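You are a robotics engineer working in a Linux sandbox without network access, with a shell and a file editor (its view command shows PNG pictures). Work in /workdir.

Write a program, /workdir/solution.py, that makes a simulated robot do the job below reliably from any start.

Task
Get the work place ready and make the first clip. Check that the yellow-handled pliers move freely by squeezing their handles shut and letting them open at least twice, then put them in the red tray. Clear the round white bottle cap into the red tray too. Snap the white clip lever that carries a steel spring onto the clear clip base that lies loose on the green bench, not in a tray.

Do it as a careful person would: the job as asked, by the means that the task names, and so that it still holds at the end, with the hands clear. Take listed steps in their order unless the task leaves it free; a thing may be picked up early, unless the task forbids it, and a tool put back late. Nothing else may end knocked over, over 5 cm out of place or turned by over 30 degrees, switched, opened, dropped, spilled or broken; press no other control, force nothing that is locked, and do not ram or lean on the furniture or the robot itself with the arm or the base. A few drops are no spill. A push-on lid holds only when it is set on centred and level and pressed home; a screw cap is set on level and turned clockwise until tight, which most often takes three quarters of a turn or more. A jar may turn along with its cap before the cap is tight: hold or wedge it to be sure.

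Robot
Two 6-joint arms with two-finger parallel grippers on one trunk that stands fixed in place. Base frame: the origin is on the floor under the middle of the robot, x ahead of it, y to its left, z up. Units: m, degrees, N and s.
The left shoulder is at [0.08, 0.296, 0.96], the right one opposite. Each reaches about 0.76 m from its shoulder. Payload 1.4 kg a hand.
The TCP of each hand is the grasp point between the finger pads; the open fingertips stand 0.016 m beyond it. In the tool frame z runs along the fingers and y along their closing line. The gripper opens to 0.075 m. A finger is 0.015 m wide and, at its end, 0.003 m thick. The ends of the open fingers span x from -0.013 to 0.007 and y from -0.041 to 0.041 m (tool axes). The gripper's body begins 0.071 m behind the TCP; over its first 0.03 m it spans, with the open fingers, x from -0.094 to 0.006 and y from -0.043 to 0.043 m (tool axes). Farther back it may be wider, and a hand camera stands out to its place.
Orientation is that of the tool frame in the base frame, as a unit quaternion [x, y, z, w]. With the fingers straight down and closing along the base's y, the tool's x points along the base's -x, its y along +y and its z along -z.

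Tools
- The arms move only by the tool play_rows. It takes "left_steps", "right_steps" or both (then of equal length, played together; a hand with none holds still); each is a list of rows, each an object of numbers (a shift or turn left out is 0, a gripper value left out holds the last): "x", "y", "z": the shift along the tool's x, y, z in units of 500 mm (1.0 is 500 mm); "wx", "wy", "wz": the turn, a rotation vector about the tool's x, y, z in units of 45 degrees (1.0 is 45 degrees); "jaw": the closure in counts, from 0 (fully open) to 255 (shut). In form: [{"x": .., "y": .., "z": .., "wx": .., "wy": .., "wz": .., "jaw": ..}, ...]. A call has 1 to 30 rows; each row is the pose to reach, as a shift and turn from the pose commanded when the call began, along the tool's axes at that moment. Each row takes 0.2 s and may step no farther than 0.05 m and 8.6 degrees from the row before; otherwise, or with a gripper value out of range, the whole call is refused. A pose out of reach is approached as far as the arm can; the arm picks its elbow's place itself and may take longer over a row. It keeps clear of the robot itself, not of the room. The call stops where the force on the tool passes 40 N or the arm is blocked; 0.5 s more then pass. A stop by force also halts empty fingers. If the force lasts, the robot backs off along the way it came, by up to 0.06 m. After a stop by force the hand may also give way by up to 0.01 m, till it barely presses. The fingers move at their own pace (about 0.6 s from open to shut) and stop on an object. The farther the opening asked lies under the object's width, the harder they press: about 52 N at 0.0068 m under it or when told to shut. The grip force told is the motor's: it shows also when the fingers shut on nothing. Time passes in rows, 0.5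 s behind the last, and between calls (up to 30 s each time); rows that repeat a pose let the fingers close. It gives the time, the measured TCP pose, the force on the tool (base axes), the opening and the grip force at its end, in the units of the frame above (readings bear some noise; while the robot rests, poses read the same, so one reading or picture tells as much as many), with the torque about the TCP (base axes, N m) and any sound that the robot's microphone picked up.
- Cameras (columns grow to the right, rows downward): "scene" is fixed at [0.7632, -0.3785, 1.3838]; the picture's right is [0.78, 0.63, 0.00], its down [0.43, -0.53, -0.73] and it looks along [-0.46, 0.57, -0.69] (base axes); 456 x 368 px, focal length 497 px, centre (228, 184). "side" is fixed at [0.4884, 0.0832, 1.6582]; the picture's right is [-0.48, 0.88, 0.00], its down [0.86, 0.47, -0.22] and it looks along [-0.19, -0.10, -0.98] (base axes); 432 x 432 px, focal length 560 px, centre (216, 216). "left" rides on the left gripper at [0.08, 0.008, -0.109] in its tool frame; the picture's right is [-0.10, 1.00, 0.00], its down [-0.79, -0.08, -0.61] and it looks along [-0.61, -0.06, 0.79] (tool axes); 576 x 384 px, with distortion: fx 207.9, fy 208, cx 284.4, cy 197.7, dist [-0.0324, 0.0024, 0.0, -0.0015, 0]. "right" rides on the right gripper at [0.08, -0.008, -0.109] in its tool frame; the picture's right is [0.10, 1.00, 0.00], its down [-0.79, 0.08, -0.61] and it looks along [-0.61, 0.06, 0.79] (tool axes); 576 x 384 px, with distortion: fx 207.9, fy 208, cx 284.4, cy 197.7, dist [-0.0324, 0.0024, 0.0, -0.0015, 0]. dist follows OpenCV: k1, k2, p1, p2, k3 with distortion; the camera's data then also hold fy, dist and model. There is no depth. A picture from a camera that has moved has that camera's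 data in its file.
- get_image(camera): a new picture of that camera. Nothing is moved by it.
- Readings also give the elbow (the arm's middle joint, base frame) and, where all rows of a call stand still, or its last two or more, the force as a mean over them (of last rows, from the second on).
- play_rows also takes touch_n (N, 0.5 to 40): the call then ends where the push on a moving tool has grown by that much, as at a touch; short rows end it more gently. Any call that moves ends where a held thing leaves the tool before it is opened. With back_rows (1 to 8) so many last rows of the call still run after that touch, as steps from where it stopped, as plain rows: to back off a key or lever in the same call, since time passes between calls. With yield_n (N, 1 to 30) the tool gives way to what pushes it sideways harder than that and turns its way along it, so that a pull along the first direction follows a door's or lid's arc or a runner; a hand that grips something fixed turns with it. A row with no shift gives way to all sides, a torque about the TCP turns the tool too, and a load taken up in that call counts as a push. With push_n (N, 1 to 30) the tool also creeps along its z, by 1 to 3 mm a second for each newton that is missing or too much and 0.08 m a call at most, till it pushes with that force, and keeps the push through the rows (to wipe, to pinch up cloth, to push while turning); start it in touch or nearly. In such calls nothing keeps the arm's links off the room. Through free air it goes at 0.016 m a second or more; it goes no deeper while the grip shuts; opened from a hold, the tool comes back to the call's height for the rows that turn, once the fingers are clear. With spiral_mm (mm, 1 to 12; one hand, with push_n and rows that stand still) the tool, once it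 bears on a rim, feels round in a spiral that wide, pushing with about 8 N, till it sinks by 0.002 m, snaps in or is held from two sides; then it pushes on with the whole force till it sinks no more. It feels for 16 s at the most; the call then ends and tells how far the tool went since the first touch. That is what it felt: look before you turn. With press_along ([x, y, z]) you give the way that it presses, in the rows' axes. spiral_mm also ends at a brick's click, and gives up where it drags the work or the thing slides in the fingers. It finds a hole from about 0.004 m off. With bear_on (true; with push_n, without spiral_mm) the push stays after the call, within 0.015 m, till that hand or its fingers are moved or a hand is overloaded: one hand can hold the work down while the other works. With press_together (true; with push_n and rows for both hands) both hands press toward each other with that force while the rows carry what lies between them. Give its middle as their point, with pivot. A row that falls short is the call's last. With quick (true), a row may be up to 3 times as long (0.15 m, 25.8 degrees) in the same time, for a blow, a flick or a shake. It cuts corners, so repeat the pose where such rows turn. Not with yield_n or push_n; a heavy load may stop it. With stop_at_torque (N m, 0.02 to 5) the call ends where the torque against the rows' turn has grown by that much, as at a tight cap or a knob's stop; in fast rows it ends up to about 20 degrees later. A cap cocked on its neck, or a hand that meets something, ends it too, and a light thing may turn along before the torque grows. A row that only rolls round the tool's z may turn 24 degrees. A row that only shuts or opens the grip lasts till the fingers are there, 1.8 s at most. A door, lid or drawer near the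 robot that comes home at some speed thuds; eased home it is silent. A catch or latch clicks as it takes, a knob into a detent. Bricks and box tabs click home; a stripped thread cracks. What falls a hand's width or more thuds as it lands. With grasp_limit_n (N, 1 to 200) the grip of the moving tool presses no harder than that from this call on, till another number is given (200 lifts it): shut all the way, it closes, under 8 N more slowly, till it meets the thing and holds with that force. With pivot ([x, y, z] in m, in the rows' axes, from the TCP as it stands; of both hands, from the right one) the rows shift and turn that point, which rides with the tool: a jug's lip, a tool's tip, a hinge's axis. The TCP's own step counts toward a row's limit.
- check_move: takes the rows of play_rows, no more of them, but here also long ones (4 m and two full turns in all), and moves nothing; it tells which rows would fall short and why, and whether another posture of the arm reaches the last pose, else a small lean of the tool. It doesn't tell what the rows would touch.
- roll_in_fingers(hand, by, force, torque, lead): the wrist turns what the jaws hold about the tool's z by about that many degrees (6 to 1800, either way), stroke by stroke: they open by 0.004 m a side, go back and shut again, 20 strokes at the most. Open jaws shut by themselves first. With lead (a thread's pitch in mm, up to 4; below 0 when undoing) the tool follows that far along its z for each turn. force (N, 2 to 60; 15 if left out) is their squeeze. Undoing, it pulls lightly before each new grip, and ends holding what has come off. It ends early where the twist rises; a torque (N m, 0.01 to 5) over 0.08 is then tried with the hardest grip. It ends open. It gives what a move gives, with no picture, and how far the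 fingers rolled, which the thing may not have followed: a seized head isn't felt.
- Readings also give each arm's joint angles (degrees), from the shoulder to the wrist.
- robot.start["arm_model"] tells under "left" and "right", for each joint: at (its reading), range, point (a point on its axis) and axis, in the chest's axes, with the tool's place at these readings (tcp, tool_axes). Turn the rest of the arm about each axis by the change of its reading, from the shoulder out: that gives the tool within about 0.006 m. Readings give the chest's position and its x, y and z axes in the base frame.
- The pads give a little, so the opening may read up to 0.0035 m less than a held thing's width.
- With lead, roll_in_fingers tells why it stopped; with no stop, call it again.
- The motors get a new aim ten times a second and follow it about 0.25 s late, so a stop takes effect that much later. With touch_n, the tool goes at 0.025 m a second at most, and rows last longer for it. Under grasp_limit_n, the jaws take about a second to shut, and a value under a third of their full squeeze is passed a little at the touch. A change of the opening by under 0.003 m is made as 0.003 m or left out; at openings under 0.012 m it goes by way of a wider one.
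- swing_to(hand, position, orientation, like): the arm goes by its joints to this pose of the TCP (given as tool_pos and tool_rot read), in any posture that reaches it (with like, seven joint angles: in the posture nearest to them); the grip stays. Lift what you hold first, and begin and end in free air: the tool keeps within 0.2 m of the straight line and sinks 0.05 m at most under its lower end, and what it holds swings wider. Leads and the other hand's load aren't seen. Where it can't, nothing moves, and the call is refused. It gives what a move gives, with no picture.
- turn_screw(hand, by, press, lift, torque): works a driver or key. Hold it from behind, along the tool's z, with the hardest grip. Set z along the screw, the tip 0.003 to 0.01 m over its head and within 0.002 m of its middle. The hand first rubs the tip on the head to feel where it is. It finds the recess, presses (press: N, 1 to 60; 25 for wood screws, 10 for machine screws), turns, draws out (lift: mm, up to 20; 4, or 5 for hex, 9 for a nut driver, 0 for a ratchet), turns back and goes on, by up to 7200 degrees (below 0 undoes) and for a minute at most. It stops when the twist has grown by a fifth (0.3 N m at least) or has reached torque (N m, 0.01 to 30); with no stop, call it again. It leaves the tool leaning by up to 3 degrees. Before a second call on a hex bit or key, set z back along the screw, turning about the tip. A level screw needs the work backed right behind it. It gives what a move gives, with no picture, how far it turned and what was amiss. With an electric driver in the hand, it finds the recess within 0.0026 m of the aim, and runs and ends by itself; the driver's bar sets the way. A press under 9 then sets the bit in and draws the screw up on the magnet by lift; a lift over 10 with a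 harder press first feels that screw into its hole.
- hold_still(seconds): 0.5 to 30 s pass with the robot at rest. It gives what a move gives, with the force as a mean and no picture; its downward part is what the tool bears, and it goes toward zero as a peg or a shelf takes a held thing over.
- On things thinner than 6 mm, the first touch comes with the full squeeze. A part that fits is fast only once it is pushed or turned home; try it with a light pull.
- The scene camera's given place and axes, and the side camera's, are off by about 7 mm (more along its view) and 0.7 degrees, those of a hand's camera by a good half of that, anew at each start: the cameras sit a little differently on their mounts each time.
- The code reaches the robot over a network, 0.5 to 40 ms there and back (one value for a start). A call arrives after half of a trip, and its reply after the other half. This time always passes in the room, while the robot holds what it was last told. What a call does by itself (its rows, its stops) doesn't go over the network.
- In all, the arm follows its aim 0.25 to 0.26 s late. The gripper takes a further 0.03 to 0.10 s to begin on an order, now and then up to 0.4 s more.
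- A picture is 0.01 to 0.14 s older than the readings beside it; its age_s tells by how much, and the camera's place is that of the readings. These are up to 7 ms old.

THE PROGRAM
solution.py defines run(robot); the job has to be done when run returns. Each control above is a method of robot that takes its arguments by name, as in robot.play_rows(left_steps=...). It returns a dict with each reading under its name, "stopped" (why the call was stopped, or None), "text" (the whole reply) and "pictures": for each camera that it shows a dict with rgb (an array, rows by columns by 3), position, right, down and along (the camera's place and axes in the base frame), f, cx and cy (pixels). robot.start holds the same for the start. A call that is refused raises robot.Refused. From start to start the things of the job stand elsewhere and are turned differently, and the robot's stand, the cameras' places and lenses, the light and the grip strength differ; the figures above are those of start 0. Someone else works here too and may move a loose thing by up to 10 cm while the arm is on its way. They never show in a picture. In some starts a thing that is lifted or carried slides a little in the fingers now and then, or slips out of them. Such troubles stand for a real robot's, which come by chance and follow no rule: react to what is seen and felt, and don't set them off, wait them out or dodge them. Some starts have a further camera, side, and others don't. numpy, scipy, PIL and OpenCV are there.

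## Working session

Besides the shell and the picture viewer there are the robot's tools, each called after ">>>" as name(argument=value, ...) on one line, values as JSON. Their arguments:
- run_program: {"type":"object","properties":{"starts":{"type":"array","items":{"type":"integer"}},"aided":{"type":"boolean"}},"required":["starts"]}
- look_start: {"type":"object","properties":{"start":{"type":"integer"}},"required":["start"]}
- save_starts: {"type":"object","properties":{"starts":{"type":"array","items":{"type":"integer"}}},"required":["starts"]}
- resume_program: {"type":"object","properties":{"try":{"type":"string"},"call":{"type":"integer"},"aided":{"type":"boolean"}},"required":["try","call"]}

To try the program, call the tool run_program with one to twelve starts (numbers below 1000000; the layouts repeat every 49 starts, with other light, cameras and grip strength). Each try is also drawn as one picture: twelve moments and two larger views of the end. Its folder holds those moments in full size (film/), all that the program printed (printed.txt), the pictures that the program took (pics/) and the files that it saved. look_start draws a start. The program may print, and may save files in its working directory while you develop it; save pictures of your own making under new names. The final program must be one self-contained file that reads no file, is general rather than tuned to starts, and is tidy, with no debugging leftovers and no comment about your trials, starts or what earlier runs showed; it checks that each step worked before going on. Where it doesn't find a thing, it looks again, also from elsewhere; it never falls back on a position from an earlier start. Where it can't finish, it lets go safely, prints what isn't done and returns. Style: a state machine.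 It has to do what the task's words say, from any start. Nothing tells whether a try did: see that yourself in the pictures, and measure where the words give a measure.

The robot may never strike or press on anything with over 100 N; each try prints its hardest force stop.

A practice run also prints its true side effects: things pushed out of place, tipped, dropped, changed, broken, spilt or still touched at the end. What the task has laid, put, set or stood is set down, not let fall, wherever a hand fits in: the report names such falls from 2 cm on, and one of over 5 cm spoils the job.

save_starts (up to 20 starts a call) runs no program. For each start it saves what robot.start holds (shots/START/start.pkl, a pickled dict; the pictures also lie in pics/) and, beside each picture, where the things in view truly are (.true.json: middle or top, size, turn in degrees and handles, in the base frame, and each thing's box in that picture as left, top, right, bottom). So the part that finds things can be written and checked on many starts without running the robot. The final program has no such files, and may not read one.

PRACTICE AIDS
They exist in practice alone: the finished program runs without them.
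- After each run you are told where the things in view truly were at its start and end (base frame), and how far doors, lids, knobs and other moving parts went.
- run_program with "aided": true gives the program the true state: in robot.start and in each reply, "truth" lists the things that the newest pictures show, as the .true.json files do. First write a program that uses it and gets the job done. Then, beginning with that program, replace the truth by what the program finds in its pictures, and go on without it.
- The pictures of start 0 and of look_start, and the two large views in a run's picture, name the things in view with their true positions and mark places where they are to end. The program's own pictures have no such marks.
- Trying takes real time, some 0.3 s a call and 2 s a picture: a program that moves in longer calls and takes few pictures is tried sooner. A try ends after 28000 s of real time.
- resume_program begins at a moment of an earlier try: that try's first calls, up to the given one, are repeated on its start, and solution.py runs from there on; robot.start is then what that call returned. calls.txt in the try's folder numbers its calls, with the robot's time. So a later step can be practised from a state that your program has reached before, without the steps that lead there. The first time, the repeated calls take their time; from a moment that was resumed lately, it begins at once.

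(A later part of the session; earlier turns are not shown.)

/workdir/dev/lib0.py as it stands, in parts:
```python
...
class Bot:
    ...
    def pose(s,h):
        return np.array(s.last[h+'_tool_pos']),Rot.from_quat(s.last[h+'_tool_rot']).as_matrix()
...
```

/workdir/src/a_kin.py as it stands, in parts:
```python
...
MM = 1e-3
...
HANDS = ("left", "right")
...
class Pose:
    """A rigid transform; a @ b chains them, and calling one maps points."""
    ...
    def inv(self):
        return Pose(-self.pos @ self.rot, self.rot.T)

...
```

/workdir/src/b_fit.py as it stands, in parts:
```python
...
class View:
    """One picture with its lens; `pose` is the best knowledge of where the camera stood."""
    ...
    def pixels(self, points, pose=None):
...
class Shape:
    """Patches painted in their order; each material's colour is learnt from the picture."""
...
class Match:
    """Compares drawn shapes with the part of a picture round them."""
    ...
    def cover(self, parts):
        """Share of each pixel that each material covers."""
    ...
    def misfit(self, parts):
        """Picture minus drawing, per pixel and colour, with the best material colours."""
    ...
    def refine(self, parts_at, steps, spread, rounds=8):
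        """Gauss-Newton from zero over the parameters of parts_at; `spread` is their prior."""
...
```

```bash
cd /workdir; cat src/b_fit.py; cat dev/lib0.py
```

```text
# ---------------------------------------------------------------- pictures and shape fitting

class View:
    """One picture with its lens; `pose` is the best knowledge of where the camera stood."""

    def __init__(self, name, picture):
        self.name = name
        self.rgb = np.asarray(picture["rgb"], np.float32)
        axes = np.array([picture["right"], picture["down"], picture["along"]], float).T
        self.told = Pose(picture["position"], Rotation.from_matrix(axes).as_matrix())
        self.pose = self.told
        self.focal = np.array([picture["f"], picture.get("fy", picture["f"])], float)
        self.centre = np.array([picture["cx"], picture["cy"]], float)
        self.dist = np.array(picture.get("dist", np.zeros(5)), float)

    def pixels(self, points, pose=None):
        pose = pose or self.pose
        local = (np.asarray(points) - pose.pos) @ pose.rot
        depth = np.maximum(local[..., 2], 1e-3)
        x, y = np.clip(local[..., 0] / depth, -2.4, 2.4), np.clip(local[..., 1] / depth, -2.4, 2.4)
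        k1, k2, p1, p2, k3 = self.dist
        r2 = x * x + y * y
        gain = 1 + r2 * (k1 + r2 * (k2 + r2 * k3))
        bent = np.stack([x * gain + 2 * p1 * x * y + p2 * (r2 + 2 * x * x),
                         y * gain + p1 * (r2 + 2 * y * y) + 2 * p2 * x * y], -1)
        return bent * self.focal + self.centre

    def sees(self, points, margin=0):
        uv = self.pixels(points)
        return np.all((uv >= margin) & (uv <= np.array(self.rgb.shape[1::-1]) - 1 - margin), -1)

    def onto_height(self, point, z):
        """Slide a point along its line of sight to the height z."""
        ray = np.asarray(point) - self.pose.pos
        return self.pose.pos + ray * (z - self.pose.pos[2]) / ray[..., 2:]


def mirrored(half):
    """Outline that is symmetric about x, from its y > 0 half."""
    half = np.array(half, float)
    return np.vstack([half, half[::-1] * [1, -1]])


def arc(x, y, radius, start=0.0, end=360.0, count=20):
    a = np.radians(np.linspace(start, end, count))
    return np.c_[x + radius * np.cos(a), y + radius * np.sin(a)]


def box(x0, x1, y0, y1):
    return np.array([[x0, y0], [x1, y0], [x1, y1], [x0, y1]], float)


def rounded_box(length, width, radius):
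    x, y = length / 2 - radius, width / 2 - radius
    return mirrored(np.vstack([arc(x, y, radius, 0, 90, 4), arc(-x, y, radius, 90, 180, 4)]))


def face(material, outline, z):
    """A flat patch (mm). Material 0 is a hole through which the background shows."""
    return [(material, np.c_[outline, np.full(len(outline), z)] * MM)]


def walls(material, low, z_low, high, z_high):
    low, high = face(0, low, z_low)[0][1], face(0, high, z_high)[0][1]
    return [(material, np.array([low[i - 1], low[i], high[i], high[i - 1]])) for i in range(len(low))]


def prism(side, top, outline, z_low, z_high):
    return walls(side, outline, z_low, outline, z_high) + face(top, outline, z_high)


class Shape:
    """Patches painted in their order; each material's colour is learnt from the picture."""

    def __init__(self, patches):
        self.materials = [material for material, _ in patches]
        self.points = np.vstack([corners for _, corners in patches])
        self.cuts = np.cumsum([len(corners) for _, corners in patches])[:-1]


class Match:
    """Compares drawn shapes with the part of a picture round them."""

    def __init__(self, view, parts, margin=6, window=None):
        self.view = view
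        uv = window if window is not None else np.vstack([view.pixels(pose(s.points)) for s, pose in parts])
        size = np.array(view.rgb.shape[1::-1])
        self.low = np.clip(np.floor(uv.min(0)) - margin, 0, size - 4).astype(int)
        high = np.clip(np.ceil(uv.max(0)) + margin + 1, self.low + 4, size).astype(int)
        self.rgb = view.rgb[self.low[1]:high[1], self.low[0]:high[0]]
        self.fine = int(np.clip(420 / max(high - self.low), 2, 8))
        self.blur = 0.6
        self.learn_background(parts)

    def cover(self, parts):
        """Share of each pixel that each material covers."""
        rows, cols = self.rgb.shape[:2]
        canvas = np.zeros((rows * self.fine, cols * self.fine), np.uint8)
        first = 0
        for shape, pose in parts:
            uv = (self.view.pixels(pose(shape.points)) - self.low + 0.5) * self.fine - 0.5
            patches = np.split(np.round(uv * 16).astype(np.int32), shape.cuts)
            for material, corners in zip(shape.materials, patches):
                cv2.fillPoly(canvas, [corners], material and first + material, cv2.LINE_8, 4)
            first += max(shape.materials)
        layers = [cv2.resize(cv2.compare(canvas, m, cv2.CMP_EQ), (cols, rows), interpolation=cv2.INTER_AREA)
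                  for m in range(1, first + 1)]
        layers = cv2.GaussianBlur(np.dstack(layers).astype(np.float32) / 255, (7, 7), self.blur)
        return layers.reshape(rows * cols, -1)

    def learn_background(self, parts, reach=2):
        rows, cols = self.rgb.shape[:2]
        inside = (self.cover(parts).sum(1) > 0.4).reshape(rows, cols).astype(np.uint8)
        near = cv2.dilate(inside, cv2.getStructuringElement(cv2.MORPH_ELLIPSE, (2 * reach + 1,) * 2))
        free = 1 - near.astype(np.float32)
        total, weight = 1e-9 * self.rgb, np.full((rows, cols), 1e-9, np.float32)
        for sigma, share in ((1.5, 1.0), (4.0, 0.02), (12.0, 4e-4)):
            total = total + share * cv2.GaussianBlur(self.rgb * free[..., None], (0, 0), sigma)
            weight = weight + share * cv2.GaussianBlur(free, (0, 0), sigma)
        self.used = np.flatnonzero(cv2.dilate(near, np.ones((3, 3), np.uint8)))
        self.background = (total / weight[..., None]).reshape(-1, 3)[self.used]
        self.seen = self.rgb.reshape(-1, 3)[self.used]
        self.slant = np.c_[self.used // cols / rows, self.used % cols / cols] - 0.5
        self.weight = np.ones(len(self.used))

    def misfit(self, parts):
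        """Picture minus drawing, per pixel and colour, with the best material colours."""
        cover = self.cover(parts)[self.used].astype(float)
        filled = cover.sum(1, keepdims=True)
        basis = np.hstack([cover, filled * self.slant])
        target = self.seen - (1 - filled) * self.background
        weighted = basis.T * self.weight
        self.colours = np.linalg.solve(weighted @ basis + 1e-2 * np.eye(basis.shape[1]), weighted @ target)
        return target - basis @ self.colours

    def refine(self, parts_at, steps, spread, rounds=8):
        """Gauss-Newton from zero over the parameters of parts_at; `spread` is their prior."""
        steps, spread = np.array(steps, float), np.array(spread, float)
        x = np.zeros(len(steps))
        for count in range(rounds):
            self.learn_background(parts_at(x), reach=3 if count < 2 else 2)
            if len(self.used) < 12:
                self.quality = 0.0
                return x
            rest = self.misfit(parts_at(x))
            size = np.linalg.norm(rest, axis=1)
            scale = max(2.5 * np.median(size), 10.0) * (3 if count < 2 else 1)
            self.weight = 1 / (1 + (size / scale) ** 2)
            rest = self.misfit(parts_at(x))
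            root = np.sqrt(self.weight)[:, None] / scale
            slopes = np.array([((self.misfit(parts_at(x + d)) - self.misfit(parts_at(x - d))) * root).ravel() / 2
                               for d in np.diag(steps)]).T
            prior = steps / spread
            move = np.linalg.solve(slopes.T @ slopes + np.diag(prior ** 2),
                                   -slopes.T @ (rest * root).ravel() - prior * x / spread)
            x = x + steps * move * min(1.0, 4 / (np.abs(move).max() + 1e-9))
            if count >= 2 and np.abs(move).max() < 0.08:
                break
        self.weight = np.ones(len(self.used))
        self.quality = 1 - (self.misfit(parts_at(x)) ** 2).sum() / (((self.seen - self.background) ** 2).sum() + 1)
        return x

import numpy as np, cv2, pickle, time
from scipy.spatial.transform import Rotation as Rot
np.set_printoptions(precision=2,suppress=True,linewidth=200)
FLIP=np.diag([-1.,1.,-1.])
def rv(v): return Rot.from_rotvec(np.asarray(v,float),degrees=True).as_matrix()
def ang(R): return Rot.from_matrix(R).as_rotvec(degrees=True)
def down(yaw=0.0, tilt=0.0):
    """fingers down; tilt>0 leans the hand toward its camera"""
    return rv([0,0,yaw])@rv([0,-tilt,0])@FLIP
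ROOT={'left':np.array([0.06,0.3,0.9598]),'right':np.array([0.06,-0.3,0.9598])}
FORE=np.hypot(.245,.06); FA=np.degrees(np.arctan2(.06,.245))
def ik(h,p,R):
    W=p-0.044*R[:,0]-0.1663*R[:,2]-ROOT[h]
    hd=np.degrees(np.arctan2(W[1],W[0]))
    phi,a,r=Rot.from_matrix(rv([0,0,-hd])@R@FLIP).as_euler('YXZ',degrees=True)
    u=np.hypot(W[0],W[1])-0.02+0.074*np.sin(np.radians(phi)); v=W[2]+0.074*np.cos(np.radians(phi))
    d=np.hypot(u,v); c=(d*d-.264**2-FORE**2)/(2*.264*FORE)
    if abs(c)>1: return None
    e=np.arccos(c)
    q2=np.degrees(np.arctan2(u,v)-np.arctan2(FORE*np.sin(e),.264+FORE*np.cos(e)))
    q4=np.degrees(e)+FA
    return np.array([hd,q2,q4,phi+180-q2-q4,a,r])
def fk(h,q):
    hd,q2,q4,q5,a,r=q; Rz=rv([0,0,hd]); phi=q2+q4+q5-180
    W=ROOT[h]+Rz@(np.array([.02,0,0])+rv([0,q2,0])@[0,0,.264]+rv([0,q2+q4-90,0])@[.245,0,.06]+rv([0,phi,0])@[0,0,-.074])
    R=Rz@rv([0,phi,0])@rv([a,0,0])@rv([0,0,r])@FLIP
    return W+0.044*R[:,0]+0.1663*R[:,2],R
def okq(q): return q is not None and q[2]>25 and abs(q[3])<86 and abs(q[4])<80 and abs(q[5])<115 and q[1]<115
class Bot:
    def __init__(s,robot):
        s.r=robot; s.last=robot.start; s.log=[('start',{},robot.start)]; s.n=0
        s.cmd={h:s.pose(h) for h in ROOT}
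    def call(s,name,**k):
        r=getattr(s.r,name)(**k)
        s.log.append((name,k,r))
        if 'left_tool_pos' in r: s.last=r
        s.n+=1
        return r
    def pose(s,h):
        return np.array(s.last[h+'_tool_pos']),Rot.from_quat(s.last[h+'_tool_rot']).as_matrix()
    def play(s,h,poses,jaw=None,**k):
        for i in range(0,len(poses),30):
            p0,R0=s.cmd[h]; rows=[]
            for p,R in poses[i:i+30]:
                row=dict(zip(['x','y','z','wx','wy','wz'],[float(v) for v in np.r_[R0.T@(p-p0)/0.5,ang(R0.T@R)/45]]))
                if jaw is not None: row['jaw']=jaw
                rows.append(row)
            r=s.call('play_rows',**{h+'_steps':rows},**k)
            s.cmd[h]=poses[i:i+30][-1]
            if r['stopped'] or 'out of reach' in r['text'] or 'push_n' in k:
                s.cmd[h]=s.pose(h); print('   !!',r['stopped'],[l for l in r['text'].split('\n') if 'reach' in l]); break
        return r
    def line(s,h,p,R,step=0.04,astep=8,n=1):
        p0,R0=s.cmd[h]; w=ang(R0.T@R)
        n=max(n,int(np.ceil(max(np.linalg.norm(p-p0)/step,np.linalg.norm(w)/astep))))
        return [(p0+(p-p0)*i/n,R0@rv(w*i/n)) for i in range(1,n+1)]
    def jline(s,h,p,R):
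        q0=ik(h,*s.cmd[h]); q1=ik(h,p,R); n=1
        while True:
            P=[fk(h,q0+(q1-q0)*i/n) for i in range(n+1)]
            if all(np.linalg.norm(a[0]-b[0])<.045 and np.linalg.norm(ang(a[1].T@b[1]))<8 for a,b in zip(P,P[1:])): return P[1:]
            n+=1
    def err(s,h,p,R):
        p1,R1=s.pose(h); return (p1-p)*1000,ang(R1@R.T)
    def go(s,h,p,R,jaw=None,hold=0,**k):
        P=s.jline(h,np.array(p,float),R)
        r=s.play(h,P+P[-1:]*hold,jaw,**k)
        return r
    def pic(s,c):
        return s.call('get_image',camera=c)
    def save(s):
        pickle.dump(s.log,open('log.pkl','wb'))
def truth(r,name):
    for t in r['truth']:
        if t['name']==name: return t
```

View /workdir/start0/pics/000_scene.png

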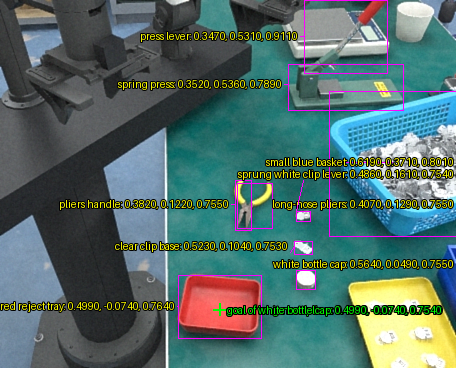

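```bash
cd /workdir; cat dev/shape3.py; cat dev/shape4.py; cat dev/err1.py; cat dev/mont.py; cat dev/e3.py; python3 -c "
import json
d=json.load(open('shots/0/pics/000_side.true.json'))
for t in (d if isinstance(d,list) else d.get('things',d)): print(t)
"
```

```text
src=open('dev/shape_opt.py').read().split("def fit(")[0]
exec(src)
def lever(p):
    a=[(p[15],p[0]),(p[1],p[2]),(p[3],p[4]),(p[3],p[5]),(p[6],p[5]),(p[6],p[7]),(p[8],p[9]),(-p[15],p[10])]
    return Shape(prism(2,1,mirrored(a),-p[14],p[14])+face(3,box(p[11],p[12],-p[13],p[13]),p[14])+face(4,box(p[16]-.3,p[16]+.3,-2,2),p[14]))
lp=np.array([3.96,5.13,9.15,-0.06,8.53,5.45,-2.54,7.71,-9.61,7.3,5.41,-8.36,-2.16,4.78,0.78,11,8])
bp=np.array([6.84,129.12,-0.91,6.87,-14.2,4.95,1.49,10.21,2.19,-11.17,-4.98,3.83,0.73,-14.46,-11.66,4.74,-3.98,0.64,3.25,6.56,6.33,2.62])
def base(p):
    o=mirrored(np.vstack([arc(p[22]-p[0],0,p[0],0,p[1],8),[(p[2],p[3]),(p[4],p[3]),(-p[22],p[5])]]))
    t=p[6]
    s=face(1,o,0)+face(1,o,t)+walls(2,o,0,o,t)+face(0,arc(p[7],0,p[8],count=12),t/2)
    for g in (1,-1): s+=face(0,box(p[9],p[10],g*p[11]-p[12],g*p[11]+p[12]),t/2)
    s+=prism(3,3,box(p[13],p[14],-p[15],p[15]),t,p[21])+prism(3,3,box(p[16]-p[17],p[16]+p[17],-p[3],p[3]),t,p[18])
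    for g in (1,-1): s+=prism(4,4,box(p[16]-p[17],p[16]+p[17],g*p[19],g*p[3]),t,p[20])
    return Shape(s)
bp=np.r_[bp,15.6]; bp[19]=5.8; bp[12]=.5; bp[17]=.8
def fit(v,S,P,n):
    m=Match(v,[(S,P)],margin=9)
    ray=(P.pos-v.pose.pos); ray/=np.linalg.norm(ray)
    def at(x):
        x=np.r_[x,np.zeros(7-len(x))]; m.blur=.3+.25*np.exp(x[3])
        return [(S,Pose(P.pos+[x[0],x[1],0]+ray*x[4],turn(z=x[2])@P.rot@turn(x[5],x[6])))]
    x=m.refine(at,[.0002,.0002,1,.3,.002,2,2][:n],[.01,.01,20,1,.02,10,10][:n],rounds=12)
    return m,at(x)[0][1],x
for mk,p,P0,vs in [(base,bp,on_bench([.419,.057],157,.001),V[:13])]:
    Ps=[fit(v,mk(p),fit(v,mk(p),P0.moved([-.001,-.002,0]),3)[1],3)[1] for v in vs]
    for it in range(5):
        S=mk(p); F=[fit(v,S,P,4) for v,P in zip(vs,Ps)]; Ps=[f[1] for f in F]
        for m,P,_ in F:
            r=np.linalg.norm(m.misfit([(S,P)]),axis=1); m.weight=1/(1+(r/20)**2)
        def res(p): S=mk(p); return np.concatenate([(m.misfit([(S,P)])*np.sqrt(m.weight)[:,None]).ravel() for m,P,_ in F])
        for j in range(2):
            st=np.where(np.abs(p)>50,2,.15)
            r=res(p); J=np.array([(res(p+d)-res(p-d))/2 for d in np.diag(st)]).T
            p=p+st*np.clip(np.linalg.solve(J.T@J+np.eye(len(p))*2000,-J.T@r),-3,3)
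    print(p)
    for v,P in zip(vs,Ps):
        m5,Q5,x5=fit(v,mk(p),P,5); m,Q,x=fit(v,mk(p),P,7); print('q %.3f blur %.2f dz5 %.1f dz7 %.1f yaw %.1f'%(m.quality,m.blur,(Q5.pos-P0.pos)[2]*1000,(Q.pos-P0.pos)[2]*1000,wrap(P.yaw-P0.yaw)),x[5:],(v.pose.pos-P.pos)@P.rot*1000)
import pickle,sys,time
exec(open('src/a_kin.py').read()+open('src/b_fit.py').read())
np.set_printoptions(precision=1,suppress=True,linewidth=200)
V=[]
for d in ['005_start3','007_start3']:
    for n,k,r in pickle.load(open(f'runs/{d}/log.pkl','rb')):
        if 'left_tool_pos' in r: last=r
        if n=='get_image':
            v=View('left',r['pictures']['left'])
            tool=Pose(last['left_tool_pos'],Rotation.from_quat(last['left_tool_rot']).as_matrix())
            v.pose=(forward('left',inverse('left',tool)+[-1.33,-0.67,0.74,1.47,2.73,-5.87])@Pose([.0003,.0042,0],turn(0,.21,-.05))@tool.inv()@v.told).moved([.0105,-.0035,0])
            V.append(v)
def rod(material, spine, z):
    spine=np.array(spine,float); t=np.gradient(spine[:,:2],axis=0); n=t[:,::-1]*[-1,1]/np.linalg.norm(t,axis=1,keepdims=True)
    out=[]
    for a in np.radians([-60,-30,0,30,60]):
        w=n*spine[:,2:]*np.cos(a)
        out+=face(material,np.vstack([spine[:,:2]+w,(spine[:,:2]-w)[::-1]]),z+4.7*np.sin(a))
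    return out
def pliers(p):
    sp=np.array([(p[0],p[1],p[2]),(22,p[3],p[4]),(31,p[5],p[6]),(41,p[7],p[8]),(51,p[9],p[10]),(61,p[11],p[12]),(p[13],p[14],p[15])])
    s=prism(1,1,mirrored([(16,p[16]),(13,p[17]),(3,p[18]),(-10,p[19]),(-p[20],p[21]),(-p[20],p[22]),(-p[23],1)]),3,7)
    return Shape(s+rod(2,sp,5)+rod(2,sp*[1,-1,1],5))
pp=np.array([15,8.5,4.5,16,5,22.5,5,27,5,28.7,5,28,4.7,74,24.5,3.5,4,11,7,10,44,9,7,9.])
def tray(p):
    top=rounded_box(p[0],p[1],p[2])
    return Shape(walls(1,rounded_box(p[3],p[4],p[2]-2),0,top,28)+face(2,top,28)+face(3,rounded_box(p[0]-2*p[5],p[1]-2*p[5],p[2]-p[5]),28))
tp=np.array([110,85,10,100,75,2.])
def cap(p): return Shape(prism(2,1,arc(0,0,p[0]),0,p[1]))
def fit(v,S,P):
    m=Match(v,[(S,P)],margin=9)
    at=lambda x:[(S,Pose(P.pos+[x[0],x[1],0],turn(z=x[2])@P.rot))]
    x=m.refine(at,[.0005,.0005,.7],[.01,.01,20],rounds=12)
    return m,at(x)[0][1],x
for mk,p,P0 in ((pliers,pp,on_bench([.3425,.166],-113.5)),(tray,tp,on_bench([.491,-.026],-140)),(cap,np.array([14.3,11]),on_bench([.576,-.099]))):
    vs=[v for v in V if v.sees(P0(mk(p).points),5).all() and v.pixels(P0(mk(p).points))[:,1].max()<172][:10]
    Ps=[fit(v,mk(p),P0)[1] for v in vs]
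    for it in range(4):
        S=mk(p); F=[fit(v,S,P) for v,P in zip(vs,Ps)]; Ps=[f[1] for f in F]
        for m,P,_ in F:
            r=np.linalg.norm(m.misfit([(S,P)]),axis=1); m.weight=1/(1+(r/30)**2)
        def res(p): S=mk(p); return np.concatenate([(m.misfit([(S,P)])*np.sqrt(m.weight)[:,None]).ravel() for m,P,_ in F])
        st=p*0+.5
        r=res(p); J=np.array([(res(p+d)-res(p-d))/2 for d in np.diag(st)]).T
        p=p+st*np.clip(np.linalg.solve(J.T@J+np.eye(len(p))*2000,-J.T@r),-3,3)
    print(p)
    for m,P,x in F: print('%.2f'%m.quality,(P.pos-P0.pos)*1000,wrap(P.yaw-P0.yaw).round(1),end=' | ')
    print()
# fingertips: mean picture
for h in HANDS:
    A=[]
    for i in range(49):
        s=pickle.load(open(f'shots/{i}/start.pkl','rb')); c=s['pictures'][h]; v=View(h,c)
        tool=Pose(s[h+'_tool_pos'],Rotation.from_quat(s[h+'_tool_rot']).as_matrix()); m=tool.inv()@v.told
        A.append(np.r_[m.pos*1000,m.rot.T.ravel()*1000,c['f'],c['cx'],c['cy'],s[h+'_finger_gap']*1000])
    print(np.mean(A,0),np.std(A,0))
ims=[]
for i in range(12):
    s=pickle.load(open(f'shots/{i}/start.pkl','rb'))
    ims.append(cv2.resize(s['pictures'][HANDS[i%2]]['rgb'][155:235,200:370],None,fx=2.7,fy=2.7))
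cv2.imwrite('dev/a.png',np.vstack([np.hstack(ims[i:i+4]) for i in (0,4,8)])[...,::-1])
exec(open('/workdir/dev/lib0.py').read())
import sys
from scipy.optimize import least_squares
L=pickle.load(open(sys.argv[1]+'/log.pkl','rb')); h=sys.argv[2]
def camR(c): return np.array([c['right'],c['down'],c['along']]).T
def proj(c,P,R,t):
    q=(P-t)@R; x=q[:,0]/q[:,2]; y=q[:,1]/q[:,2]
    k1,k2,p1,p2,k3=c['dist']; r2=x*x+y*y; g=1+k1*r2+k2*r2*r2
    x,y=x*g+2*p1*x*y+p2*(r2+2*x*x),y*g+p1*(r2+2*y*y)+2*p2*x*y
    return np.c_[x*c['f']+c['cx'],y*c['fy']+c['cy']]
views=[]; T={}; prev=None
for n,k,r in L:
    if 'left_tool_pos' in r: prev=last if 'last' in dir() else r; last=r
    for t in r.get('truth',[]):
        if t['name'] in('white bottle cap','clear clip base','sprung white clip lever','finished spring clip'):
            T[tuple(t['centre'])]=t['name']
    if n=='get_image' and k['camera']==h: views.append((r['pictures'][h],last,prev))
X=np.array(list(T)); N=list(T.values()); X[[n=='white bottle cap' for n in N],2]=0.758
print(N)
blobs=[]
for c,_,_ in views:
    im=c['rgb'].astype(float); hsv=cv2.cvtColor(c['rgb'],cv2.COLOR_RGB2HSV)
    m=((hsv[...,1]<60)&(hsv[...,2]>95)).astype(np.uint8)
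    m=cv2.morphologyEx(m,cv2.MORPH_CLOSE,np.ones((3,3)))
    n,lab,st,ce=cv2.connectedComponentsWithStats(m)
    B=[]
    for i in range(1,n):
        x,y,w,hh,a=st[i]
        if not(25<a<2500) or x<2 or y<2 or x+w>574 or y+hh>382 or a<0.45*w*hh: continue
        ring=cv2.dilate((lab==i).astype(np.uint8),np.ones((7,7)))>0
        if (im[ring].max(1)<55).sum()>3 and ((hsv[...,1][ring]<60)&(hsv[...,2][ring]<60)).sum()>3: continue
        B.append(ce[i])
    blobs.append(np.array(B).reshape(-1,2))
def qof(r): return ik(h,np.array(r[h+'_tool_pos']),Rot.from_quat(r[h+'_tool_rot']).as_matrix())
Q=[qof(r) for c,r,_ in views]
def torques(q):
    hd,q2,q4,q5,a,r=q; phi=q2+q4+q5-180
    x1=.264*np.sin(np.radians(q2)); x2=(rv([0,q2+q4-90,0])@[.245,0,.06])[0]; x3=-.13*np.sin(np.radians(phi))*np.cos(np.radians(a))
    return np.array([0,x1*1.4+x2*1.2+x3,x2*1.2+x3,x3,-.1*np.sin(np.radians(a)),0])/.5
def model(x,i,mode):
    c=views[i][0]; q=Q[i]; p0,R0=fk(h,q)
    Rm=R0.T@camR(c); tm=R0.T@(c['position']-p0)
    dq=x[:6]*('j' in mode)+x[12:18]*torques(q)*('g' in mode)+x[18:24]*np.sign(q-qof(views[i][2]))*('b' in mode)
    p,R=fk(h,q+dq)
    if 's' in mode: p=p+x[24:27]/1000
    if 'w' in mode: R=rv(x[27:30])@R
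    return R@rv(x[6:9])@Rm, p+R@(tm+x[9:12]/1000)
sig=np.r_[[3]*6,[4]*3,[10]*3,[2]*6,[.5]*6,[5]*3,[2]*3]
def match(x,X,mode,thr):
    M=[]
    for i,(c,_,_) in enumerate(views):
        if not len(blobs[i]): continue
        R,t=model(x,i,mode); U=proj(c,X,R,t)
        for j,u in enumerate(U):
            d=np.linalg.norm(blobs[i]-u,axis=1)
            if d.min()<thr and (thr<10 or N[j][0]!='f') and ((X[j]-t)@R)[2]>0: M.append((i,j,blobs[i][d.argmin()]))
    return M
def fit(x,M,mode):
    I=np.array([m[0] for m in M]); J=np.array([m[1] for m in M]); U=np.array([m[2] for m in M])
    def f(z):
        XX=X+z[30:].reshape(-1,3)/1000; o=np.zeros((len(M),2))
        for i in set(I): o[I==i]=proj(views[i][0],XX[J[I==i]],*model(z,i,mode))-U[I==i]
        return np.r_[o.ravel(),z[:30]/sig*.5,z[30:]/1.0*.5]
    r=least_squares(f,x,loss='soft_l1'); e=np.linalg.norm(r.fun[:2*len(M)].reshape(-1,2),axis=1)
    return r.x,e
x=np.zeros(30+X.size)
for thr in (25,8,5):
    M=match(x,X,'jg',thr); x,e=fit(x,M,'jg'); print(len(M),np.median(e))
for mode in ['','s','sw','j','js','jg','jgs','jgb','jgbsw']:
    z,e=fit(x,M,mode); print(mode,'med %.2f p90 %.2f'%(np.median(e),np.percentile(e,90)),'j',z[:6],'mount',z[6:9],z[9:12],'\n   g',z[12:18],'b',z[18:24],'s',z[24:30])
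import pickle, numpy as np, cv2,sys
cam=sys.argv[1]; ids=[int(a) for a in sys.argv[3:]]
ims=[]
for i in ids:
    s=pickle.load(open(f'shots/{i}/start.pkl','rb'))
    im=s['pictures'][cam]['rgb'].copy()
    im=cv2.copyMakeBorder(im,0,max(0,440-im.shape[0]),0,max(0,500-im.shape[1]),0)[:440,:500] if cam in('scene','side') else im
    cv2.putText(im,str(i),(5,20),0,0.7,(255,255,0),2)
    ims.append(im)
rows=[np.hstack(ims[k:k+4]) for k in range(0,len(ims),4)]
cv2.imwrite(sys.argv[2],np.vstack(rows)[...,::-1])
def run(robot):
    b=Bot(robot); h='left'
    try:
        b.go('right',*fk('right',[-10,10,90,80,0,0]))
        lev=np.array([0.416,0.161,0.754]); base=np.array([0.419,0.057,0.753])
        cam=np.array([.08,.008,-.109])
        for X,yaws in ((base,(-23,-68,22,67)),(lev,(-130,-90,-45,0,45))):
          for yaw in yaws:
            for tilt,back,hh in ((0,0.03,.142),(30,.06,.095)):
                R=down(yaw,tilt); c=X+rv([0,0,yaw])@[-back,0,hh]
                if yaw==45 and X is lev: c=X+rv([0,0,yaw])@[-.09,0,hh]
                p=c-R@cam
                if not (okq(ik(h,p,R)) and okq(ik(h,p+[0,0,.04],R))): print('skip',yaw,tilt); continue
                b.go(h,p+[0,0,.04],R); b.go(h,p,R,hold=1); print(yaw,tilt,p*1000,*b.err(h,p,R)); b.pic(h)
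                b.go(h,p+[0,0,.04],R)
    finally:
        b.save()
{'name': 'pliers handle', 'centre': [0.382, 0.122, 0.755], 'handles': [[0.36, 0.137, 0.755]], 'moves': 'turns', 'axis': [0.0, 0.0, -1.0], 'pivot': [0.402, 0.11, 0.755], 'now': -0.0, 'shut_open': [0.0, 18.0], 'box': [227, 279, 299, 304]}
{'name': 'long-nose pliers', 'centre': [0.407, 0.129, 0.755], 'size': [0.12, 0.047, 0.01], 'yaw': 118.0, 'tilt': 0, 'foot_top_z': [0.75, 0.76], 'box': [227, 291, 301, 321]}
{'name': 'reject tray', 'top': [0.499, -0.074, 0.754], 'size': [0.096, 0.071], 'yaw': -147.0}
{'name': 'white bottle cap', 'centre': [0.564, 0.049, 0.755], 'size': [0.029, 0.028, 0.011], 'yaw': 147.0, 'tilt': 0, 'foot_top_z': [0.75, 0.761], 'box': [163, 361, 182, 380]}
{'name': 'clear clip base', 'centre': [0.523, 0.104, 0.753], 'size': [0.031, 0.014, 0.007], 'yaw': 178.0, 'tilt': 0, 'foot_top_z': [0.75, 0.757], 'box': [209, 354, 223, 373]}
{'name': 'press lever', 'centre': [0.347, 0.531, 0.911], 'handles': [[0.381, 0.564, 0.976]], 'moves': 'turns', 'axis': [-0.71, 0.71, 0.0], 'pivot': [0.29, 0.474, 0.812], 'now': -0.0, 'shut_open': [0.0, 42.0]}
{'name': 'sprung white clip lever', 'centre': [0.486, 0.161, 0.754], 'size': [0.022, 0.018, 0.002], 'yaw': -135.0, 'tilt': 13, 'foot_top_z': [0.75, 0.757], 'box': [252, 353, 265, 369]}
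{'name': 'red reject tray', 'centre': [0.499, -0.074, 0.764], 'size': [0.11, 0.085, 0.028], 'yaw': -147.0, 'tilt': 0, 'foot_top_z': [0.75, 0.778], 'box': [96, 258, 152, 331]}
{'name': 'spring press', 'centre': [0.352, 0.536, 0.789], 'size': [0.09, 0.245, 0.078], 'yaw': 135.0, 'tilt': 0, 'foot_top_z': [0.75, 0.828]}
{'name': 'small blue basket', 'centre': [0.619, 0.371, 0.801], 'size': [0.25, 0.33, 0.102], 'yaw': 151.0, 'tilt': 0, 'foot_top_z': [0.75, 0.851], 'box': [271, 384, 403, 432]}
```

View /workdir/dev/m1.png

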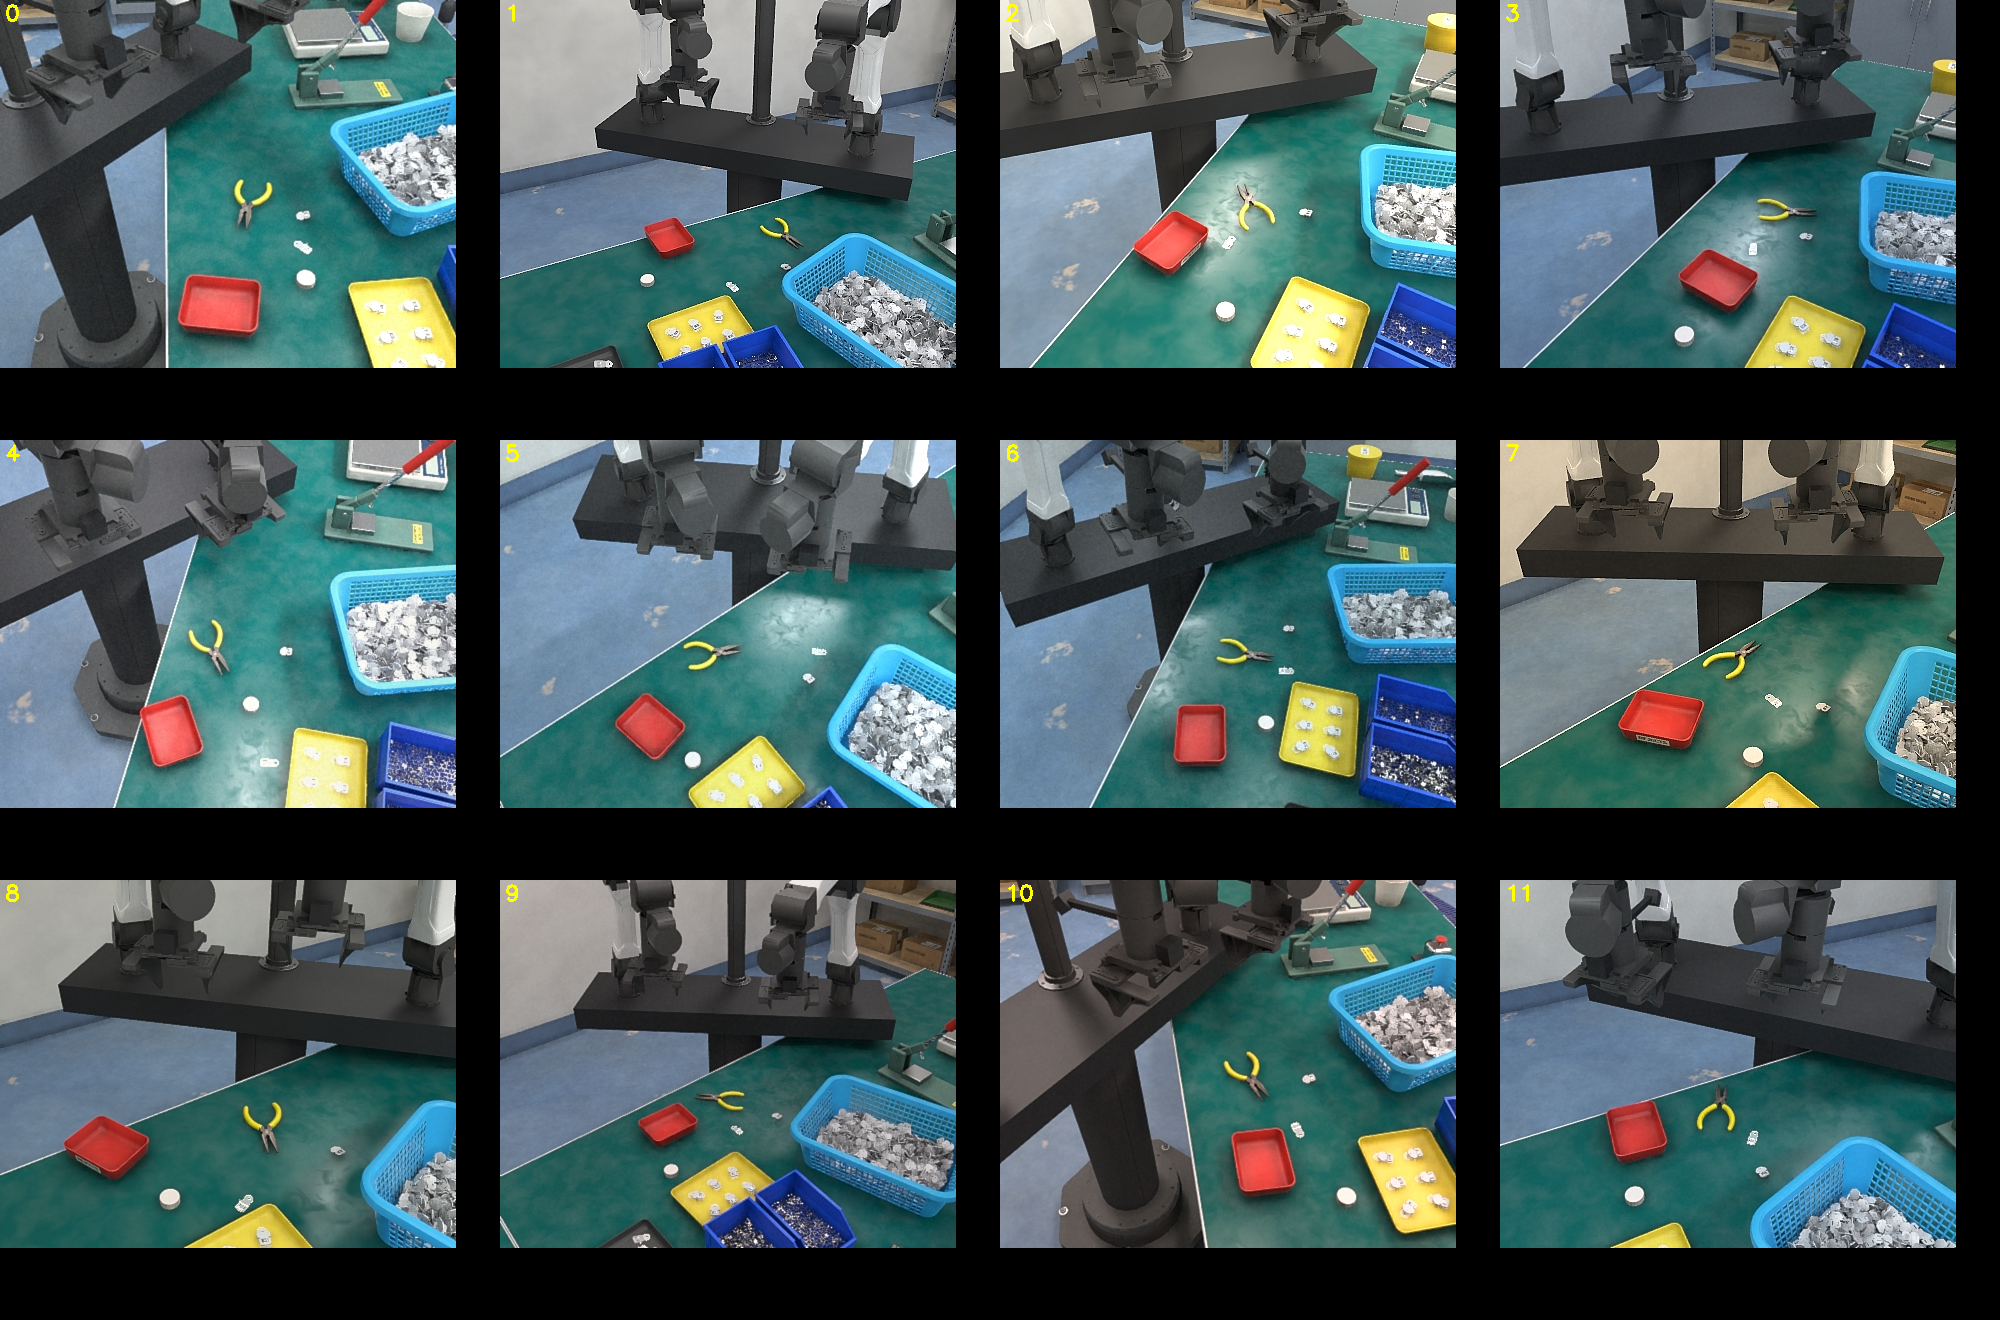

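```bash
cd /workdir; cat > dev/fing.py <<'E'
import pickle,sys,time
exec(open('src/a_kin.py').read()+open('src/b_fit.py').read())
ims=[]
L=pickle.load(open('runs/008_start7/log.pkl','rb'))
for n,k,r in L:
    if 'left_tool_pos' in r: last=r
    if n=='get_image':
        print(k,last['left_finger_gap'],last['right_finger_gap'],last['left_tool_pos'])
        if k['camera'] in HANDS:
            im=r['pictures'][k['camera']]['rgb']
            im=(255*(im/255.)**0.6).astype(np.uint8)
            ims.append(cv2.resize(im[140:384,120:450],None,fx=2.4,fy=2.4,interpolation=cv2.INTER_CUBIC))
ims=ims[:4]
cv2.imwrite('dev/a.png',np.vstack([np.hstack(ims[i:i+2]) for i in (0,2)])[...,::-1])
E
python3 dev/fing.py
```

```text
{'camera': 'right'} 0.0177 0.075 [0.3791, 0.0319, 0.8708]
{'camera': 'right'} 0.0177 0.075 [0.3791, 0.0319, 0.8708]
{'camera': 'right'} 0.0177 0.075 [0.3791, 0.0319, 0.8708]
{'camera': 'left'} 0.0177 0.075 [0.3791, 0.0319, 0.8708]
{'camera': 'left'} 0.0747 0.075 [0.3797, 0.0313, 0.8705]
{'camera': 'left'} 0.0558 0.075 [0.3802, 0.0312, 0.8705]
{'camera': 'left'} 0.0378 0.075 [0.3795, 0.0317, 0.8705]
{'camera': 'left'} 0.0 0.075 [0.3798, 0.0318, 0.8706]
{'camera': 'right'} 0.075 0.075 [0.3807, 0.0317, 0.865]
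{'camera': 'right'} 0.018 0.075 [0.3806, 0.0319, 0.8647]
{'camera': 'scene'} 0.018 0.075 [0.3806, 0.0319, 0.8647]
```

View /workdir/dev/a.png

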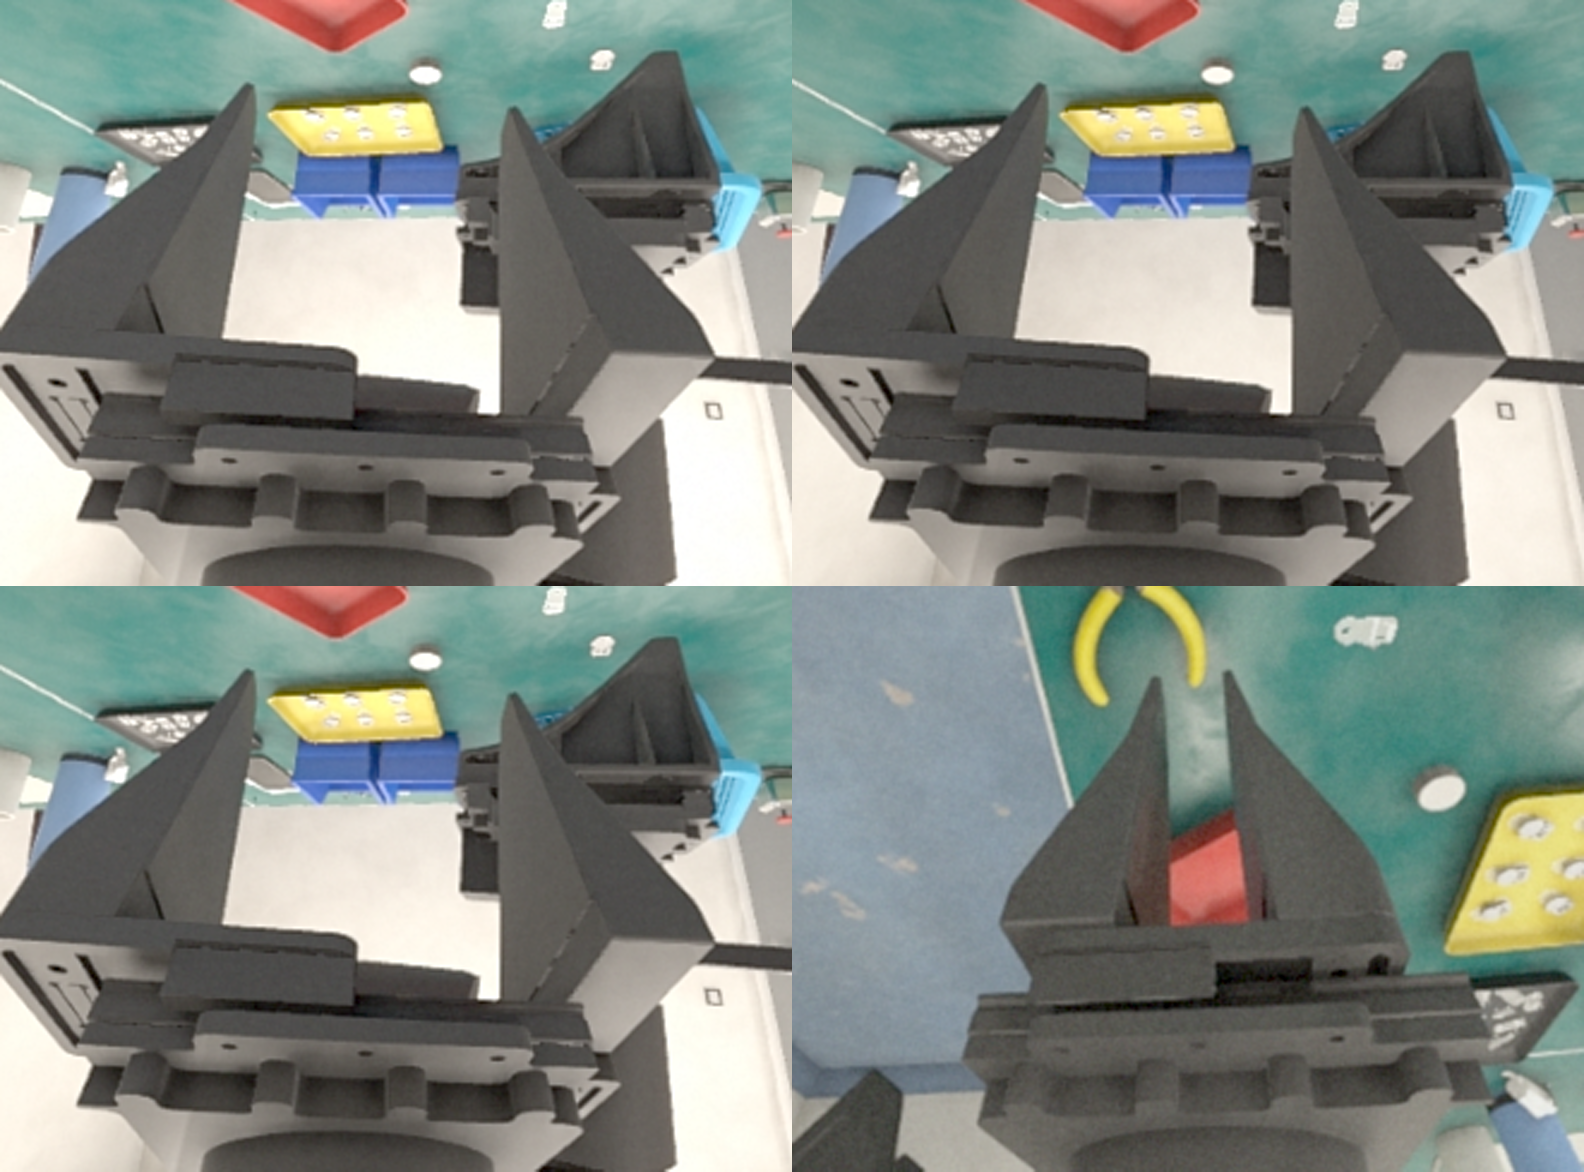

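```bash
cd /workdir; cat > dev/fing2.py <<'E'
import pickle,sys,time
exec(open('src/a_kin.py').read()+open('src/b_fit.py').read())
np.set_printoptions(precision=2,suppress=True,linewidth=200)
def finger(p,g):
    # sections: z, x0, x1, thickness
    S=[(p[0],p[1],p[2],p[3]),(12,p[4],p[5],p[6]),(0,p[7],p[8],p[9]),(-12,p[10],p[11],p[12]),(-30,p[13],p[14],p[15])]
    out=[]
    for a,b in zip(S,S[1:]):
        out+=[(1,np.array([[a[1],0,a[0]],[a[2],0,a[0]],[b[2],0,b[0]],[b[1],0,b[0]]])*[MM,g*MM,MM])]
    for a,b in zip(S,S[1:]):
        out+=[(2,np.array([[a[2],0,a[0]],[a[2],a[3],a[0]],[b[2],b[3],b[0]],[b[2],0,b[0]]])*[MM,g*MM,MM])]
    return Shape(out)
p0=np.array([16,-4,4,1.5, -5.5,5.5,3, -9,9,6.5, -13,13,11, -19,19,21.])
D=[]
for i in range(49):
    s=pickle.load(open(f'shots/{i}/start.pkl','rb'))
    for h in HANDS:
        v=View(h,s['pictures'][h]); tool=Pose(s[h+'_tool_pos'],Rotation.from_quat(s[h+'_tool_rot']).as_matrix())
        v.pose=tool.inv()@v.told; D.append((v,s[h+'_finger_gap'],i))
def parts(F,gap,x): return [(f,Pose(np.array(x[:3])+[0,g*gap/2,0])) for f,g in zip(F,(1,-1))]
def fit(v,gap,F,x0=None):
    win=v.pixels(np.array([[0,-.055,.016],[0,.055,.016],[0,-.05,-.008],[0,.05,-.008]])+(0 if x0 is None else x0))
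    if x0 is None:
        m=Match(v,parts(F,gap,np.zeros(3)),margin=18,window=win)
        T=m.cover(parts(F,gap,np.zeros(3))).sum(1).reshape(m.rgb.shape[:2])[12:-12,12:-12]
        sc=cv2.matchTemplate(-np.log(m.rgb.max(2)+20),T,cv2.TM_CCOEFF_NORMED)
        _,best,_,at=cv2.minMaxLoc(sc); d=(np.array(at)-12)/v.focal*.146
        return fit(v,gap,F,v.pose.rot[:,:2]@d)
    m=Match(v,parts(F,gap,x0),margin=7,window=win)
    x=m.refine(lambda x:parts(F,gap,x0+v.pose.rot@x),[.0002,.0002,.0005],[.01]*3,rounds=10)
    return m,x0+v.pose.rot@x
p=p0
if __name__=='__main__':
  for it in range(3):
    F=[finger(p,1),finger(p,-1)]
    t=time.time(); R=[fit(v,gap,F) for v,gap,i in D]; print(time.time()-t)
    Q=np.array([m.quality for m,x in R]); X=np.array([x for m,x in R])*1000
    good=Q>0.9
    print(np.percentile(Q,[5,25,50,75,95]),good.sum(),'mean',X[good].mean(0),'sd',X[good].std(0),'L',X[good&(np.arange(98)%2==0)].mean(0),'R',X[good&(np.arange(98)%2==1)].mean(0))
    sel=[i for i in np.argsort(-Q)[:24]]
    for i in sel:
        m,x=R[i]; r=np.linalg.norm(m.misfit(parts(F,D[i][1],x)),axis=1); m.weight=1/(1+(r/20)**2)
    def res(p):
        F=[finger(p,1),finger(p,-1)]
        return np.concatenate([(R[i][0].misfit(parts(F,D[i][1],R[i][1]))*np.sqrt(R[i][0].weight)[:,None]).ravel() for i in sel])
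    for j in range(3):
        st=p*0+.3; st[0]=1e-6
        r=res(p); J=np.array([(res(p+d)-res(p-d))/2 for d in np.diag(st)]).T
        p=p+st*np.clip(np.linalg.solve(J.T@J+np.eye(len(p))*3000,-J.T@r),-4,4)
    print(p)
  ims=[]
  for i in list(np.argsort(-Q)[:4])+list(np.argsort(Q)[:4]):
    m,x=R[i]; v,gap,_=D[i]; k=6
    im=cv2.resize((255*(v.rgb[150:225,205:365]/255)**.6).astype(np.uint8),None,fx=k,fy=k,interpolation=cv2.INTER_CUBIC)
    for s,P in parts(F,gap,x):
        for c in np.split((v.pixels(P(s.points))-[205,150]+.5)*k-.5,s.cuts): cv2.polylines(im,[c.round().astype(np.int32)],True,(255,0,0))
    ims.append(im)
  cv2.imwrite('dev/a.png',np.vstack([np.hstack(ims[i:i+2]) for i in (0,2,4,6)])[...,::-1])
E
python3 dev/fing2.py
```

```text
7.9317662715911865
[0.77 0.88 0.92 0.93 0.95] 63 mean [-5.75  0.08 -4.1 ] sd [2.62 2.56 2.62] L [-5.48  0.5  -3.47] R [-5.97 -0.27 -4.6 ]
[ 16.    -3.51   4.33   1.45  -5.28   5.75   2.93  -9.63   9.54   6.78 -13.97  12.74  11.1  -18.99  18.61  20.86]
8.020380973815918
[0.78 0.9  0.93 0.94 0.96] 71 mean [-5.52  0.1  -4.09] sd [2.89 2.68 2.68] L [-4.8   0.25 -3.71] R [-6.14 -0.03 -4.41]
[ 16.    -3.21   4.62   1.37  -5.02   6.08   2.93  -9.87  10.01   7.03 -14.26  12.46  11.06 -19.    18.33  20.78]
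7.688227415084839
[0.82 0.91 0.93 0.95 0.96] 77 mean [-5.43  0.2  -3.85] sd [3.   2.73 2.51] L [-4.83  0.41 -3.54] R [-5.99  0.01 -4.14]
[ 16.    -2.79   5.03   1.3   -4.65   6.56   2.96 -10.25  10.53   7.19 -15.    12.24  10.92 -19.    18.29  20.71]
```

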